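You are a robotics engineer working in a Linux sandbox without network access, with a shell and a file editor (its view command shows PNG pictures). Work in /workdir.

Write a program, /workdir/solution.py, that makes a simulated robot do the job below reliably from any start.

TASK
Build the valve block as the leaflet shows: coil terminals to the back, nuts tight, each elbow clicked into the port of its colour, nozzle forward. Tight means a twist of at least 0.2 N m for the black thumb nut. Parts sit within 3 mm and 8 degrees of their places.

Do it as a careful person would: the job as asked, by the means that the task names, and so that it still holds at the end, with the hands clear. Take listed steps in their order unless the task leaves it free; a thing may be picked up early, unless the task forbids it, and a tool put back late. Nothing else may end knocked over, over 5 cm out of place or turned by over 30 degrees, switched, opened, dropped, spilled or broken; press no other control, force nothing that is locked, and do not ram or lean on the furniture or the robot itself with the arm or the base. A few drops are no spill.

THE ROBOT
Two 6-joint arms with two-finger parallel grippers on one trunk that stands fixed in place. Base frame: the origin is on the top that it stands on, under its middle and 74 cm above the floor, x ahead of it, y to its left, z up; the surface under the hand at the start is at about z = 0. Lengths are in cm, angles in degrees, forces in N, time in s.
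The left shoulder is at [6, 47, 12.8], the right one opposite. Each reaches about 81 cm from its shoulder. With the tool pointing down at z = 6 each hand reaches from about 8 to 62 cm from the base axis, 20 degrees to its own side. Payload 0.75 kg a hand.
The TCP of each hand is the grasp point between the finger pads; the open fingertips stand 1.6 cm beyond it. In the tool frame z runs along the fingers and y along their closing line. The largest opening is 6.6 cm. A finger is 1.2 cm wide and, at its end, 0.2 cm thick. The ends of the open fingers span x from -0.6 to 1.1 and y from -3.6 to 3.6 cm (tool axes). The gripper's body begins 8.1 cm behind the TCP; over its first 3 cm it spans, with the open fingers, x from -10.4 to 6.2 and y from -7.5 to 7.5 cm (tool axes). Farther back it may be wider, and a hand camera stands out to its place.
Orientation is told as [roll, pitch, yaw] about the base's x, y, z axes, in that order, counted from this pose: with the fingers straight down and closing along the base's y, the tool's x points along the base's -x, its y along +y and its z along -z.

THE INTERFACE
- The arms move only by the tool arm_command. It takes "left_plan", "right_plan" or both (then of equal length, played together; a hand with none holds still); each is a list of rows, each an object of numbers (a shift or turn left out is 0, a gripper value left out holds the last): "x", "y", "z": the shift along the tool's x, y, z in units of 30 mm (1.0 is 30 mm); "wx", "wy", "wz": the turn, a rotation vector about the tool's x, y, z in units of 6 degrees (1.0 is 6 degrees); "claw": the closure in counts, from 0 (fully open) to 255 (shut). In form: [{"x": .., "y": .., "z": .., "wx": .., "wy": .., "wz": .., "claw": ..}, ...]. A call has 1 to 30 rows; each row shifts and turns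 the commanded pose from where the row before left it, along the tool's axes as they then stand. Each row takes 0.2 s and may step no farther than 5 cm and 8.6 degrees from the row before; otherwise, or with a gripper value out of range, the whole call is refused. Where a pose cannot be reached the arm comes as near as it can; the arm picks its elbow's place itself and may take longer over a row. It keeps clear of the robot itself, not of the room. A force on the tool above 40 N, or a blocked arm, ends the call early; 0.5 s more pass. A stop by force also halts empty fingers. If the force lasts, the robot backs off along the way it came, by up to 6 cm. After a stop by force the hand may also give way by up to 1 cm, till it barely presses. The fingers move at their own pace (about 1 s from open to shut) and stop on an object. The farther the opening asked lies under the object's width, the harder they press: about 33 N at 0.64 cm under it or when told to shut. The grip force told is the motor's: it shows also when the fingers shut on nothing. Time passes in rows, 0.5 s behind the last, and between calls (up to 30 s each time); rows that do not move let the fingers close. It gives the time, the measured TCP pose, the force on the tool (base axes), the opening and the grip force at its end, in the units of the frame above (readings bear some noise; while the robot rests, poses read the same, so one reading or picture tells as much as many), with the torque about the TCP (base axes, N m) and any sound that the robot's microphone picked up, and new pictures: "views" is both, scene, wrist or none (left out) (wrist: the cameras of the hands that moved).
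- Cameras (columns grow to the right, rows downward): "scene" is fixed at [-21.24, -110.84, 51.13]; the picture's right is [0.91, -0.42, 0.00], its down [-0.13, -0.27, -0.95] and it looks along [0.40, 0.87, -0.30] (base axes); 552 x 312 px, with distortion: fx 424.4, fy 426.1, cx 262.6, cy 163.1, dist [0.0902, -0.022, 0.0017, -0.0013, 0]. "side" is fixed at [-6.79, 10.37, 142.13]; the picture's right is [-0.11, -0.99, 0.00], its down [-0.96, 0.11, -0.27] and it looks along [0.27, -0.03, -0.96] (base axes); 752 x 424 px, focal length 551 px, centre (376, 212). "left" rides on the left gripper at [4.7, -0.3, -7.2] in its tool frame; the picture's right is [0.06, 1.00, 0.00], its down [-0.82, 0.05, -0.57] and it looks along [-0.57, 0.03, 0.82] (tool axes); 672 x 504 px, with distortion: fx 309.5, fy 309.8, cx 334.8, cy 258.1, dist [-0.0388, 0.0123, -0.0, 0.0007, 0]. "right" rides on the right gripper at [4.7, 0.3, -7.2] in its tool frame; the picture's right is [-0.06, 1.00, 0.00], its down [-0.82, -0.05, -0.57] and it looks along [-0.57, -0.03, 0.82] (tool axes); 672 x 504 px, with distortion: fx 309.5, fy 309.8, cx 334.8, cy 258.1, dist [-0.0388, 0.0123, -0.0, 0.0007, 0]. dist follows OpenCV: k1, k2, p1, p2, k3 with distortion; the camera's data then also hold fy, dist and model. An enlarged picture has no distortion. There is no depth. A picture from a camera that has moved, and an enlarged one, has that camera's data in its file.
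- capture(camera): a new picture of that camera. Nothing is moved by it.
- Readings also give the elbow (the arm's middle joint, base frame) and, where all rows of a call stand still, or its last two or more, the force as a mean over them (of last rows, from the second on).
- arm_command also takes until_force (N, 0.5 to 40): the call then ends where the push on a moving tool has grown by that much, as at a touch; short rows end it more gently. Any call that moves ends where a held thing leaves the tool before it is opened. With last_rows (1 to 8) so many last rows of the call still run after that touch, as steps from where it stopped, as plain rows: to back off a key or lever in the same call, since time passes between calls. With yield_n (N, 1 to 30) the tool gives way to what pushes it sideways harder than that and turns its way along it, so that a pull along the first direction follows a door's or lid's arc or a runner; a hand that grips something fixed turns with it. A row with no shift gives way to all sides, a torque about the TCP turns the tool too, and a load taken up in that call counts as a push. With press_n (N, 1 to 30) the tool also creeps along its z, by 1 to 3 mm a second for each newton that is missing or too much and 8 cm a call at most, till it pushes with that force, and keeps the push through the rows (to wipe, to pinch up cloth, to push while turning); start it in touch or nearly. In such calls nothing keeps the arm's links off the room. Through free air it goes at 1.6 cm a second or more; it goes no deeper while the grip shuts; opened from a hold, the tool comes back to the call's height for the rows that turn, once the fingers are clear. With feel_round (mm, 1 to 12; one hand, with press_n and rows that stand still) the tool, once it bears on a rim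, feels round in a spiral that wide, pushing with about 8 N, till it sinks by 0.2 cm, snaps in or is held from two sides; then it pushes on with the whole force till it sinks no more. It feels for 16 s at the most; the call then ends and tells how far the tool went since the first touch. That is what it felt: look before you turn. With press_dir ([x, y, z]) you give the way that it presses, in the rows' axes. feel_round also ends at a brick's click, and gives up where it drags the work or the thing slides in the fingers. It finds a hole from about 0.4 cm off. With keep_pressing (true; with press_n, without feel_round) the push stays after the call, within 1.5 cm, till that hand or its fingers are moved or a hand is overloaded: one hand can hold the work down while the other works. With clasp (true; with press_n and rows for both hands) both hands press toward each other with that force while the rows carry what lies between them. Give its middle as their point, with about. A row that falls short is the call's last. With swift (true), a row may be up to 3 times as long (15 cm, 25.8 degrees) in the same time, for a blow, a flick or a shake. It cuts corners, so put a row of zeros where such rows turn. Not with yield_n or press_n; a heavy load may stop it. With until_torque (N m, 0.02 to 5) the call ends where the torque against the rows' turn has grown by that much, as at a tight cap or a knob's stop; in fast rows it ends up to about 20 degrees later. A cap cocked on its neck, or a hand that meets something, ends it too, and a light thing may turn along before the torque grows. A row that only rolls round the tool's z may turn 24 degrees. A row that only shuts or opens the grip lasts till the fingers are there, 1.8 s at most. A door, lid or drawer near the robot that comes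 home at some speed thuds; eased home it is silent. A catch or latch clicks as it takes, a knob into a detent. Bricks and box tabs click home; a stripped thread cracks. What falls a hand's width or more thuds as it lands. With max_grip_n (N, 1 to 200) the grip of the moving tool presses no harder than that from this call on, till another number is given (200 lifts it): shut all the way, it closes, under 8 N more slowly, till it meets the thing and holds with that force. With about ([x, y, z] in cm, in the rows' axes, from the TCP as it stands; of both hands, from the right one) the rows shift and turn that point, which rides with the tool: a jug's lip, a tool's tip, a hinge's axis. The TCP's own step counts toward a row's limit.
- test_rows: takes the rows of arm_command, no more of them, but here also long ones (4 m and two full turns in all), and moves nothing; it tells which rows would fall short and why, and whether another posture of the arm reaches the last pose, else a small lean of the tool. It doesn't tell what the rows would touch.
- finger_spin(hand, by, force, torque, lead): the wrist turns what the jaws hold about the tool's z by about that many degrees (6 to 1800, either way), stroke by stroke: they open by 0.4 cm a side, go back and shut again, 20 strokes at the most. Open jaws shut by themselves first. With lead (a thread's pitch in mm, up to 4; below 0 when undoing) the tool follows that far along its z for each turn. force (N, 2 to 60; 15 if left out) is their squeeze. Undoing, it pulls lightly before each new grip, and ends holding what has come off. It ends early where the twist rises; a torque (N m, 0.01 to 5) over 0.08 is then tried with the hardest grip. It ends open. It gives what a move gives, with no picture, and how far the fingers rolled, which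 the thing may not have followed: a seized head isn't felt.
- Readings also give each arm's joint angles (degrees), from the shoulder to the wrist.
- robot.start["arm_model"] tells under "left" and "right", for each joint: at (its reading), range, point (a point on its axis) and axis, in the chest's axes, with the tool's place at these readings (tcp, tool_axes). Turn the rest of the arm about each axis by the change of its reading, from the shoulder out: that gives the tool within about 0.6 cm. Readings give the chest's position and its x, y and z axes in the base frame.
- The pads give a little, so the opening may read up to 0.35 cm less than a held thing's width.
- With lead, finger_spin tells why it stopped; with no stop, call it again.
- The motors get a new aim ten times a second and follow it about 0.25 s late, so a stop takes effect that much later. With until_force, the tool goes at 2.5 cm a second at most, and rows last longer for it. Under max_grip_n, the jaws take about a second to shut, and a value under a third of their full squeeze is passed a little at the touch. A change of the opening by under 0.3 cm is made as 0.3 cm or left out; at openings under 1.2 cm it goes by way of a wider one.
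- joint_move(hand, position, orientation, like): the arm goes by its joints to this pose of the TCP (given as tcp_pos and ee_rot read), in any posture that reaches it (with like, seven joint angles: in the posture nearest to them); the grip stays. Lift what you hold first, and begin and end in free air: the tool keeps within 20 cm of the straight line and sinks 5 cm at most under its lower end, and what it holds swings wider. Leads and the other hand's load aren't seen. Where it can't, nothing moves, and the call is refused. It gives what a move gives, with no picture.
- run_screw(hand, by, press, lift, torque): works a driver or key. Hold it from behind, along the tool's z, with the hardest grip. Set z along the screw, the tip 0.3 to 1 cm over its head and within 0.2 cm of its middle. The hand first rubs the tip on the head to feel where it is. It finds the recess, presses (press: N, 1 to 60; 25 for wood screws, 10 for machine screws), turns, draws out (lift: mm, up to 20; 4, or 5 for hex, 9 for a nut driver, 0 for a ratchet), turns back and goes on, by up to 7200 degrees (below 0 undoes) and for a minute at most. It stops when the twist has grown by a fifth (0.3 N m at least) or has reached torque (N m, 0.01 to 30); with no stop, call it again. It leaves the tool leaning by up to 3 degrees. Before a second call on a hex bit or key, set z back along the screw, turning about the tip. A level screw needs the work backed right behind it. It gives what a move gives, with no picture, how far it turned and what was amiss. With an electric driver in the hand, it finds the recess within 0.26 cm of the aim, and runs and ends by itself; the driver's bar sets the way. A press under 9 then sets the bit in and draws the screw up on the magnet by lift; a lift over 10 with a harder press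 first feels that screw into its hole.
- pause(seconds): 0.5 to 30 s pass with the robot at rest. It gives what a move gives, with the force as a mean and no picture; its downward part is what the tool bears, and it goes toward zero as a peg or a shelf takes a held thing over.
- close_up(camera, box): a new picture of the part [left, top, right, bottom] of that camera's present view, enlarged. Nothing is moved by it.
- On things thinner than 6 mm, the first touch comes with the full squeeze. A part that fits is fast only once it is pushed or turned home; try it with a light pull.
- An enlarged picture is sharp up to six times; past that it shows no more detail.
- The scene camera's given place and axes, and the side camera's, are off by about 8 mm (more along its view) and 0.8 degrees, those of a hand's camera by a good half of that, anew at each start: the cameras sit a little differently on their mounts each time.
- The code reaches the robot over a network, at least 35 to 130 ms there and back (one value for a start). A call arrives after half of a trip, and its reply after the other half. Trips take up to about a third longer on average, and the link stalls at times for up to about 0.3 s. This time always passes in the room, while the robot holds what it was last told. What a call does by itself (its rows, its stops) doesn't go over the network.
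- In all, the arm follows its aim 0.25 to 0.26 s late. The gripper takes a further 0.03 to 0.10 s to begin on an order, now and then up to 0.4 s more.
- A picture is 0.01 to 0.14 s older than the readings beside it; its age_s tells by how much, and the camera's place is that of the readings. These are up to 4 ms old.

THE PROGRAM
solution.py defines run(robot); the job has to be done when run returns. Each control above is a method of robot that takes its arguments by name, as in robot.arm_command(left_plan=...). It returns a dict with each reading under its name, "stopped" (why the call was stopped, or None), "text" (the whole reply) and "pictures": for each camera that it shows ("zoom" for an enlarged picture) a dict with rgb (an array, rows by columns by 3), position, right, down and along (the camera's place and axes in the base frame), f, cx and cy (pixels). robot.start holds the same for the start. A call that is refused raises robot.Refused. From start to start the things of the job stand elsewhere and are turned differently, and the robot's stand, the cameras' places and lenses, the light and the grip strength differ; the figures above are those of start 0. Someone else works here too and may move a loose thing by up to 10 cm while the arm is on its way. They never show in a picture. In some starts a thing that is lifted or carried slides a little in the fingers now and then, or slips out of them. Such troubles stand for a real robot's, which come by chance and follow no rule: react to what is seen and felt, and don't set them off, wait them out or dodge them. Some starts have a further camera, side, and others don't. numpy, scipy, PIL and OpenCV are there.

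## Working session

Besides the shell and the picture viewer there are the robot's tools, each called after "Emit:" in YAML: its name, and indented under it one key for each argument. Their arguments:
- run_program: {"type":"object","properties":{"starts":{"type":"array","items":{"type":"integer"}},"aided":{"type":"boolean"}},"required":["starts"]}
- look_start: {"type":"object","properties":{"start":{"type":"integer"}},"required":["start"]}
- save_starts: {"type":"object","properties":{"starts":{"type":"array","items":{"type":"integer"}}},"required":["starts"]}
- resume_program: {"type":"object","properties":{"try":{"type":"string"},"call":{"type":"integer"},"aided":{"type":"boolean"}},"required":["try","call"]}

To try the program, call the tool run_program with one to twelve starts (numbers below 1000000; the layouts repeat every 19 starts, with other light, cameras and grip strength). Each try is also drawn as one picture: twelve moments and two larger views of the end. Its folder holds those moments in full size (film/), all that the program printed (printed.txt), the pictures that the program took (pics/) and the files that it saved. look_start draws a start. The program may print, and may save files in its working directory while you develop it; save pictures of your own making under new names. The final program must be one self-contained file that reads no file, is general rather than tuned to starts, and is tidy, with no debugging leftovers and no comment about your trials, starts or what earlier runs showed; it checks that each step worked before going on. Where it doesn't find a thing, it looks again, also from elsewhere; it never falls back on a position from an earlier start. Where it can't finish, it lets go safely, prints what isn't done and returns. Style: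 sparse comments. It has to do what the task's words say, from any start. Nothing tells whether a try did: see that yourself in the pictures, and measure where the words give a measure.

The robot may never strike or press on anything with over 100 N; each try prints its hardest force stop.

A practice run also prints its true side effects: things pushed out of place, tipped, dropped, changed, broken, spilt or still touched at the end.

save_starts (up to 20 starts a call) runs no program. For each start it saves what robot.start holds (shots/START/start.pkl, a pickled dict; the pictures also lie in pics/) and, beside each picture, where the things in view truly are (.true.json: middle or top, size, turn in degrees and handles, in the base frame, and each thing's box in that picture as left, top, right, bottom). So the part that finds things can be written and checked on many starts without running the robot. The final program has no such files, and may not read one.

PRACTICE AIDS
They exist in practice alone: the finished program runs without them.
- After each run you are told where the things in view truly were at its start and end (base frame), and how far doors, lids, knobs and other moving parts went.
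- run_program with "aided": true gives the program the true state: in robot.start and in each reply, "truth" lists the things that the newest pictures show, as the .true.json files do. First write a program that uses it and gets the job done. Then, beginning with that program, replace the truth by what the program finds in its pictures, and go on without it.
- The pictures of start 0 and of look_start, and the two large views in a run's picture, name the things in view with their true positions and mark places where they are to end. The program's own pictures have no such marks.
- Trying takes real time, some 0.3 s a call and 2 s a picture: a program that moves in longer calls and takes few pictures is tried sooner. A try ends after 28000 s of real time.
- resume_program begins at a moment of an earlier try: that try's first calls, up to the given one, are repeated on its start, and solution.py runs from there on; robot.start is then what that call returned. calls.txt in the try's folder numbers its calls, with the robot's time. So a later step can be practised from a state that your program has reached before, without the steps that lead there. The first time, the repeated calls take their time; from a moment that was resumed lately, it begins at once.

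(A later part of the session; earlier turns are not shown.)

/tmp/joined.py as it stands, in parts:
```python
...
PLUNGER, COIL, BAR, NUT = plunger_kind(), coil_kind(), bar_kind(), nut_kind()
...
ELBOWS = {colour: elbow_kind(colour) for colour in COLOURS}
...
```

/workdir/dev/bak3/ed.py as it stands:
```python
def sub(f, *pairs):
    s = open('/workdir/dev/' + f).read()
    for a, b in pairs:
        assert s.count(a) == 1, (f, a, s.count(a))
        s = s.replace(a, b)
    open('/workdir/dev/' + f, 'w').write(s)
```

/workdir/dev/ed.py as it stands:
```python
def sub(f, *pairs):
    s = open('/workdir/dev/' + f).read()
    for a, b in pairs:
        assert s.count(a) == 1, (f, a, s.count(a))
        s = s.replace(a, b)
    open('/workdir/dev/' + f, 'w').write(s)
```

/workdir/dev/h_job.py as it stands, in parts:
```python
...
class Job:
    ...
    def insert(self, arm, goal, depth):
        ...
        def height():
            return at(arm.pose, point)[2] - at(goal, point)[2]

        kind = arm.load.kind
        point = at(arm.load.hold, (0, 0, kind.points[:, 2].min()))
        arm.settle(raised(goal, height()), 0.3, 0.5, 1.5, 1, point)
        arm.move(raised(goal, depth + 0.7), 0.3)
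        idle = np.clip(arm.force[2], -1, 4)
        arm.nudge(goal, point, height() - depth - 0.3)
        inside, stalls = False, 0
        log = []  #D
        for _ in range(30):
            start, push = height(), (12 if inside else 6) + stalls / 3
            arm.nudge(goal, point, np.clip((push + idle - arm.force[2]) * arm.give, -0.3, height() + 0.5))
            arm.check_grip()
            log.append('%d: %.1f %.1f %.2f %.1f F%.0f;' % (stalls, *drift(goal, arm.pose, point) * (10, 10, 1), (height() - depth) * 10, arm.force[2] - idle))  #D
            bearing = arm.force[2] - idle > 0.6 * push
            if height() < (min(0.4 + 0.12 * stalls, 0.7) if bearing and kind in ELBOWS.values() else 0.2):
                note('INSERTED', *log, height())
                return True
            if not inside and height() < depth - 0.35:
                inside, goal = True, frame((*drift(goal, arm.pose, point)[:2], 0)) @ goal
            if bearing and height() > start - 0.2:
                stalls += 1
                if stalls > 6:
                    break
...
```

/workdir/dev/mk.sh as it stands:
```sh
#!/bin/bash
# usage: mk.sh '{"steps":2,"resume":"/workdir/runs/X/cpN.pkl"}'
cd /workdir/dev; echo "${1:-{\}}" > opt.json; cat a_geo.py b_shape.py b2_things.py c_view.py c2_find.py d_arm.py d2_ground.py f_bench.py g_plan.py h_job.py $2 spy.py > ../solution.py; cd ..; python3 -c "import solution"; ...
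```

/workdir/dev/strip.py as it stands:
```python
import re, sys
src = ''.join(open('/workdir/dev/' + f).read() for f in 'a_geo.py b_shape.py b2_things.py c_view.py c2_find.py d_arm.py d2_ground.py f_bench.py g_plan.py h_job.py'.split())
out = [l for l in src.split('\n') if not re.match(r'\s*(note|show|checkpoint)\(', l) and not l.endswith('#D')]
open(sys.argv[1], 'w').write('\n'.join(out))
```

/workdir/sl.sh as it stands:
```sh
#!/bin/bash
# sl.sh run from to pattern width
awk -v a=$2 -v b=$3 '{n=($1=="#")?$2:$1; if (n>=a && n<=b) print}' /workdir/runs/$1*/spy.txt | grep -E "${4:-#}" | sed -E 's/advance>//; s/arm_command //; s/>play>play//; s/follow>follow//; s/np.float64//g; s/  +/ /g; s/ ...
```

```bash
cd /workdir; ./sl.sh 073_start324 320 470 '#' 220 | head -70
```

```text
 # 323 === checkpoint coil
 # 327 inspect coil [25.15 14.32 1.4 ] 0.75/0.30/0.3 0.74/0.23/0.2 0.74/0.30/0.2 0.74/0.28/0.2 0.72/0.36/0.1 0.70/0.31/0.1 0.70/0.34/0.4 0.70/0.33/0.2 0.68/0.11/0.1 [ 0.38 -0.11 -0. 0.75 -0.74 -7.06 0. ]
 # 327 TROUBLE no grasp brings the coil to its seat
 # 327 === checkpoint coil
 # 331 propped? 0.43 0.59 [ 0.3 0.39 0.03 -0.77 -0.31 23.92]
 # 331 inspect coil [25.15 14.32 1.4 ] 0.76/0.29/0.3 0.75/0.32/0.1 0.74/0.32/0.2 0.74/0.28/0.2 0.72/0.38/0.1 0.71/0.43/0.4 0.70/0.31/0.2 0.69/0.09/0.3 0.69/0.34/0.2 [-0. -0. -0.01 -0.16 -0. 0.05 0. ]
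 # 334 pick left cost 28.47 tilt 24.03 width 3.3 5.1 True True
 # 335 hover 0.45 [ 0.08 -0.07 0. 0.98 3.45 -0.32 0. ]
 # 339 gripped [-0.06 0.16 0.08 -0.14 -0.09 0.26] 3.22 3.3 [-2.4 2.5 2.3]
 # 341 slid? 0.4 0.41 [-0.07 0.01 -0.02 0.36 0.72 0.26]
 # 341 in hand 0.4 [-0.06 0.01 -0.04 -0.92 0.08 -0.6 -0. ]
 # 343 put stop [13.08 29.09 1.4 ] 0.0 5.2
 # 344 slid? 0.47 0.48 [ 0.01 -0. -0.04 0.3 -1.02 0.48]
 # 344 in hand 0.47 [ 0.01 0. -0.04 0.49 -1.05 0.37 -0. ]
 # 347 released 4.73 [ 0.2 0.6 -2.6]
 # 348 left coil 0.47 [ 0.06 -0.37] [ 0.02 -0.06 0.08 -0.18 0.32 -0.36 0. ] [0.47]
 # 348 === checkpoint coil
 # 350 pick left cost 13.61 tilt 40.0 width 3.3 5.1 True True
 # 351 hover 0.39 [-0.01 -0.01 0.01 -0.34 0.12 0.15 -0. ]
 # 355 gripped [ 0.02 0.01 0.13 -0.08 0.28 0.04] 3.22 3.3 [ 1.3 -1.3 4.4]
 # 357 in hand 0.54 [-0.01 0.01 -0.06 0.46 0.27 -0.64 -0. ]
 # 360 put final [32.01 -6.06 3.4 ] 2.3 0.0
 # 361 slid? 0.37 0.43 [ 0.13 0.01 0.13 0.07 -2.67 0.32]
 # 361 in hand 0.37 [ 0.15 -0.01 -0. -0.27 5.15 0.51 -0. ]
 # 363 put stop [23.78 18.12 0. ] 0.0 4
 # 364 slid? 0.35 0.46 [ 0.01 0.01 0.07 0.01 -7.85 -0.83]
 # 364 in hand 0.46 [ 0.01 0.01 0.07 0.1 4.15 -0.82 0. ]
 # 366 put final [32.01 -6.06 3.4 ] 2.3 0.0
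 # 367 slid? 0.4 0.44 [ 0.41 0.02 0.32 -0.45 17.5 0.49]
 # 367 in hand 0.4 [-0.01 0.02 0.05 0.25 0.03 0.29 0. ]
 # 368 target 0.91 70 [ 0.03 -0. 0.06 -0.09 0.07 0.02 -0. ]
 # 382 INSERTED 0: 1.3 -0.6 0.04 0.5 F1; 0: 2.6 -2.6 0.31 0.5 F4; 1: 2.4 -2.5 0.41 0.5 F6; 2: 2.2 -2.2 0.31 0.4 F5; 3: 1.1 -0.8 -0.24 0.5 F7; 4: -2.1 -0.3 -0.27 -16.9 F1; 4: 0.1 -0.3 -0.39 -27.1 F3; -0.41
 # 385 released 4.73 [ 3. -4.1 -2.1]
 # 386 target 0.73 161 [-0.01 0.02 0.04 -0. 0.12 -0.29 -0. ]
 # 386 left coil 0.28 [ 0.02 -0.09] [-0.05 -0.07 0.02 2.5 1.1 -0.09 0.02] [0.28 0.19]
 # 391 target 0.75 261 [-0.01 -0. -0.01 0.06 -0.04 -0.16 0. ]
 # 391 left coil 0.64 [ 0.01 -0.17] [-0.02 0. 0.01 0.34 0.58 -0.17 -0. ] [0.64 0.64]
 # 391 === checkpoint bar
 # 395 inspect bar [21.6 -1.88 0.45] 0.87/0.92/0.0 0.51/0.25/0.0 0.19/0.09/0.0 0.17/0.10/0.0 0.14/0.09/0.0 [-0.1 -0.1 0. -0.14 -0.72 -0.58 -0. ]
 # 397 pick right cost 1.85 tilt 0.73 width 2.2 3.2 True True
 # 398 hover 0.87 [-0.01 -0.08 -0.03 -0.13 0.05 0.01 0. ]
 # 403 gripped [ 0.11 0.07 0.14 -0.11 0.16 -0. ] 2.16 2.2 [-2.2 -2.6 7.8]
 # 404 TROUBLE the bar slipped out of the fingers
 # 409 === checkpoint bar
 # 413 inspect bar [20.8 -2.3 0.45] 0.89/0.94/0.0 0.55/0.94/0.0 0.17/0.08/0.0 0.16/0.08/0.0 0.13/0.07/0.0 [ 0.02 0.15 0.01 -0.16 -0.64 0.27 -0. ]
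 # 415 pick right cost 1.89 tilt 0.66 width 2.2 3.2 True True
 # 416 hover 0.86 [ 0.01 -0.04 0. -0.09 0.02 0.08 -0. ]
 # 419 gripped [-0.08 -0.01 0.11 -0.04 -0.32 0.14] 2.16 2.2 [0.2 1. 4.4]
 # 421 in hand 0.75 [-0.01 -0.01 0.04 -0.07 -0.51 -0.05 0. ]
 # 423 put final [32. -0.06 5.9 ] 2.5 0.0
 # 424 in hand 0.7 [ 0.02 0.01 -0.03 -0.16 0.18 0.02 -0. ]
 # 425 target 0.93 116 [-0. 0.01 0. 0.01 0.01 -0.16 0. ]
 # 431 INSERTED 0: 0.5 0.4 0.08 -1.4 F1; 0: -0.1 0.4 -0.02 -5.9 F-0; 0: 0.1 0.2 -0.03 -15.9 F1; 0: -0.0 0.2 -0.04 -24.2 F1; 0.08
 # 434 released 3.56 [-0.3 1.1 -2.2]
 # 435 target 0.81 155 [ 0. 0.01 0.01 0.05 0.07 -0.18 -0. ]
 # 435 left bar 0.62 [0.04 0.07] [-0.04 0.06 -0.46 -0.03 -0.12 0.07 0. ] [0.62 0.62]
 # 435 === checkpoint nut
 # 439 inspect nut [ 31.31 -26.29 0.75] 0.86/0.71/0.0 [ 0.03 0.07 -0.01 -0.12 0.24 8.81 0.01]
 # 441 pick right cost 0.88 tilt 4.74 width 2.6 4.4 True True
 # 442 hover 0.6 [-0.01 -0.03 0.01 -0.53 0.44 0. -0. ]
 # 445 gripped [ 0.18 -0.08 0.12 0.12 0.32 0.01] 2.63 2.6 [ 1.5 -0.6 3.6]
 # 447 in hand 0.61 [-0.05 0.02 -0.04 0.85 -0.95 0.42 -0. ]
 # 449 put final [32.01 -9.66 7.4 ] 1 0.0
 # 450 in hand 0.56 [ 0.01 0. -0.01 0.26 0.02 0.19 -0. ]
 # 451 target 0.95 223 [-0.02 -0.01 0. -0.02 0.02 -0.17 -0. ]
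 # 457 INSERTED 0: -0.5 -0.2 0.24 -0.6 F-0; 0: 0.3 0.1 0.33 -4.2 F-0; 0: 0.0 0.0 0.32 -12.0 F4; -0.2
 # 460 released 4.03 [ 1.3 -0.3 -3.1]
 # 461 target 0.87 168 [-0.04 0.02 0.01 0.04 -0.03 -0.2 -0. ]
 # 461 left nut 0.44 [ 0.62 -1.19] [-0.05 -0.02 -0.48 -0.69 0.64 -1.19 0.01] [0.44 0.44]
 # 461 === checkpoint nut
```

```bash
cd /workdir; ./sl.sh 072_start334 85 245 '#' 330 | head -90; echo; ./sl.sh 072_start327 715 790 '#' 330 | head -40
```

```text
 # 88 inspect plunger [11.12 15.88 1.38] 0.89/0.52/0.0 [-0.01 0.09 -0.22 0.29 -0.32 14.95 0.12]
 # 90 pick left cost 2.25 tilt 19.57 width 1 2.8 True True
 # 91 hover 0.89 [-0.12 -0.23 0.04 -0.31 0.43 8.85 -0.02]
 # 96 gripped [-0.03 0.04 0.04 -0.47 -0.16 0.33] 0.87 1 [-0.3 0.9 2.9]
 # 98 slid? 0.39 0.89 [-0.2 0.01 -0.26 -0.09 -0.08 0.12]
 # 98 in hand 0.89 [ 0.33 0.01 -0.01 -0.1 4.92 0.12 -0.01]
 # 101 put final [31.9 2.03 4.4 ] 1.3 0.0
 # 102 in hand 0.75 [ 0.02 -0. -0.03 0.03 0.08 0.18 -0.01]
 # 103 target 0.86 350 [-0. 0.02 0.02 -0.21 0.28 0.04 -0. ]
 # 124 STUCK 0: 0.1 1.0 0.18 -0.5 F-1; 0: 0.9 -0.3 0.17 -1.0 F1; 0: 1.2 -0.4 0.14 -2.0 F2; 0: 1.1 -0.0 0.03 -3.0 F6; 1: 0.5 0.1 0.04 -7.9 F2; 1: 0.5 -0.3 -0.04 -10.5 F13; 1: 0.5 -0.4 -0.07 -10.4 F11; 2: 0.6 -0.6 -0.38 -10.5 F12; 3: 0.6 -0.6 -0.14 -10.5 F10; 4: 0.6 -0.5 -0.21 -10.4 F10; 5: 0.6 -0.6 0.06 -10.5 F13; 6: 0.6 -0.6 0.0
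 # 127 in hand 0.83 [ 0.01 -0. -0.02 -0.02 0.07 0.16 -0. ]
 # 129 in hand 0.79 [ 0.01 -0. -0.03 -0.02 -0.11 0.12 -0.01]
 # 130 target 0.88 325 [-0.04 0.03 -0. -0.24 0.25 0.14 -0. ]
 # 149 STUCK 0: 0.7 0.6 -0.07 -0.5 F0; 0: 1.0 0.7 -0.08 -5.2 F0; 0: 0.2 -0.4 0.05 -10.0 F10; 0: 0.3 -0.5 -0.01 -10.0 F12; 1: 0.4 -0.7 0.02 -10.0 F12; 2: 0.6 -0.9 -0.19 -10.0 F15; 3: 0.8 -0.9 0.14 -10.0 F11; 4: 0.7 -1.0 0.18 -10.0 F14; 5: 0.8 -1.2 -0.26 -10.0 F14; 6: 0.6 -0.8 0.11 -10.1 F14;
 # 152 in hand 0.84 [ 0.01 0. -0. 0.18 0.25 0.05 -0. ]
 # 154 in hand 0.7 [ 0.01 -0.01 -0.04 -0.16 -0.58 0. -0.01]
 # 155 target 0.87 321 [-0.04 0.05 -0.01 -0.24 0.3 0.03 0. ]
 # 174 STUCK 0: 1.0 0.1 0.16 1.0 F-0; 0: 0.2 0.5 -0.04 -4.4 F-1; 0: 0.1 -0.5 0.02 -9.7 F8; 0: 0.2 -0.7 -0.05 -9.7 F13; 1: 0.4 -1.0 -0.05 -9.7 F13; 2: 0.5 -1.1 -0.12 -9.7 F9; 3: 0.5 -1.2 0.02 -9.7 F14; 4: 0.5 -1.3 -0.15 -9.8 F12; 5: 0.6 -1.2 -0.15 -9.8 F15; 6: 0.6 -1.1 -0.15 -9.7 F14;
 # 177 in hand 0.83 [ 0. 0. 0.01 0.2 0.73 -0.02 0. ]
 # 179 in hand 0.79 [-0.01 -0. 0.01 0.03 -0.05 0.04 0. ]
 # 180 target 0.87 328 [-0.04 0.03 0. -0.25 0.3 0.02 -0. ]
 # 199 STUCK 0: 1.0 0.3 0.12 -2.3 F0; 0: 1.1 0.4 0.22 -6.2 F1; 0: 0.2 -0.3 -0.12 -9.9 F11; 0: 0.2 -0.3 -0.12 -9.9 F10; 1: 0.4 -0.5 0.01 -10.0 F11; 2: 0.7 -0.9 0.00 -9.9 F10; 3: 0.8 -1.1 0.10 -10.0 F15; 4: 0.9 -1.0 -0.13 -9.9 F14; 5: 0.8 -1.0 -0.26 -9.9 F12; 6: 0.8 -1.0 -0.36 -10.0 F13;
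 # 202 in hand 0.82 [-0. 0. 0.01 -0.01 0. 0.03 0. ]
 # 204 in hand 0.75 [-0. 0. 0.01 0.04 0.08 0.11 0. ]
 # 204 TROUBLE the plunger does not go in
 # 207 put stop [22. 2. 0.] 0.0 4
 # 208 in hand 0.88 [ 0.01 0. 0. -0.01 -0.14 0.04 0. ]
 # 211 released 2.36 [ 1.9 -4.8 -2.5]
 # 212 left plunger 0.9 [-0.02 3.36] [-0.02 0.01 -0.02 -0.16 0.29 3.36 -0. ] [0.9]
 # 212 === checkpoint plunger
 # 214 pick left cost 0.49 tilt 0.0 width 1 2.8 True True
 # 215 hover 0.72 [-0.02 0.05 -0.01 0.03 0.36 4.68 0.01]
 # 221 gripped [-0.05 -0.1 -0.07 -0.14 0.2 0.38] 0.84 1 [-0.5 3.5 -0.7]
 # 223 in hand 0.88 [ 0.07 0.01 -0.01 0.44 0.25 0.07 -0. ]
 # 225 put final [31.9 6.03 4.4 ] 1.3 0.0
 # 226 in hand 0.77 [-0. 0. 0. -0.1 0.23 0.04 0. ]
 # 227 target 0.9 296 [-0.03 0.03 0. 0.01 0.13 0.06 -0. ]
 # 232 INSERTED 0: -0.5 -0.7 0.16 -2.8 F1; 0: -0.5 -0.6 -0.02 -7.0 F1; 0: 0.4 -0.1 -0.12 -13.7 F0; -0.07
 # 235 released 2.36 [ 0.8 1. -3.5]
 # 236 target 0.87 247 [ 0.07 -0.03 0.05 -0.07 -0. -0.04 -0. ]
 # 236 plugged True
 # 236 === checkpoint plunger
 # 240 inspect plunger [17.4 11.8 1.38] 0.88/0.57/0.0 [-0.03 -0.03 -0.01 -0.01 0.75 0.21 0.06]
 # 242 pick left cost 0.76 tilt 5.07 width 1 2.8 True True
 # 243 hover 0.85 [ 0.01 -0.05 0. -0.03 -0.52 3.73 -0. ]

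 # 716 in hand 0.87 [ 0.05 0. -0.04 0.24 -0.11 0.57 -0.01]
 # 719 put stop [ 32.51 -20.28 1.91] 1.3 2
 # 720 in hand 0.78 [-0. 0. -0.02 -0.11 -1.3 0.06 -0. ]
 # 722 put stop [ 32.51 -20.28 1.91] 1.3 2
 # 723 in hand 0.72 [ 0.01 0. 0.05 0.41 3.83 -0.41 0. ]
 # 724 target 0.92 160 [ 0.05 0.02 -0.07 -0.17 0.03 0.02 0. ]
 # 743 STUCK 0: 0.1 0.2 -0.20 3.4 F-0; 0: 0.3 0.3 -0.19 2.3 F2; 0: 0.7 0.3 0.21 0.9 F2; 0: 0.9 0.4 0.06 0.7 F5; 1: 0.0 1.1 -0.09 1.0 F5; 2: -1.5 0.7 -0.04 0.4 F6; 3: -1.1 1.3 0.21 0.4 F6; 4: -1.2 1.2 0.27 0.4 F9; 5: -1.4 0.9 0.17 0.3 F8; 6: -1.3 0.7 0.38 0.3 F8;
 # 746 in hand 0.77 [-0.02 0. 0.05 0.5 0.47 -0.09 0.01]
 # 748 in hand 0.78 [-0.01 0. 0.03 0.13 0.12 0.26 0. ]
 # 749 target 0.93 166 [ 0.04 0.03 -0.07 -0.17 0.03 0. 0. ]
 # 765 STUCK 0: 0.4 -0.4 0.01 0.1 F2; 0: 0.4 -0.2 -0.04 0.0 F5; 1: 0.1 0.3 -0.10 -0.1 F7; 2: -0.3 0.7 -0.05 -0.1 F6; 3: -0.6 1.0 0.10 -0.2 F8; 4: -0.7 1.2 0.05 -0.2 F8; 5: -0.7 1.4 0.06 -0.3 F8; 6: -0.7 1.4 0.00 -0.3 F11;
 # 768 in hand 0.74 [-0. -0. -0. 0.02 -1.1 -0.04 0. ]
 # 770 in hand 0.79 [-0. 0. 0.02 -0.02 1.25 -0.14 0. ]
 # 771 target 0.93 161 [ 0.05 0.03 -0.06 -0.16 0.02 -0.01 0. ]
 # 785 INSERTED 0: -0.2 -0.4 -0.03 2.6 F0; 0: 0.1 -0.3 0.02 0.3 F1; 0: 0.1 -0.2 0.17 -0.2 F4; 1: -0.8 1.2 0.17 -0.5 F6; 2: -1.3 2.0 0.07 -0.6 F7; 3: -1.8 2.2 0.03 -1.0 F10; 4: -3.5 1.4 0.41 -8.4 F2; 4: 0.1 0.2 0.36 -9.4 F9; 0.36
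 # 788 released 4.59 [ 0. 0.2 -2.9]
 # 789 target 0.81 266 [ 0.04 -0.03 -0.03 -0.15 0.05 0.02 0. ]
 # 789 left yellow elbow 0.72 [ 0.01 -3.31] [-0.08 0.01 0.01 0.1 1.94 -3.32 0. ] [0.72]
 # 789 === checkpoint yellow elbow
```

```bash
cd /workdir/dev; cat > e_sl.py <<'EOF'
from ed import sub
sub('h_job.py',
('''        inside, stalls = False, 0
''', '''        inside, stalls = False, 0
        slack = 0.7 if kind in ELBOWS.values() else 0.45 if kind is PLUNGER else 0.2  # the rest is pressed, or falls
'''),
('''            if height() < (min(0.4 + 0.12 * stalls, 0.7) if bearing and kind in ELBOWS.values() else 0.2):''',
 '''            if height() < (min(0.4 + 0.12 * stalls, slack) if bearing else 0.2):'''))
EOF
PYTHONPATH=. python3 e_sl.py; ./mk.sh '{}'; python3 strip.py /tmp/tidy.py; awk 'length>120' /tmp/tidy.py; wc -l /tmp/tidy.py
```

```text
1830 /tmp/tidy.py
```

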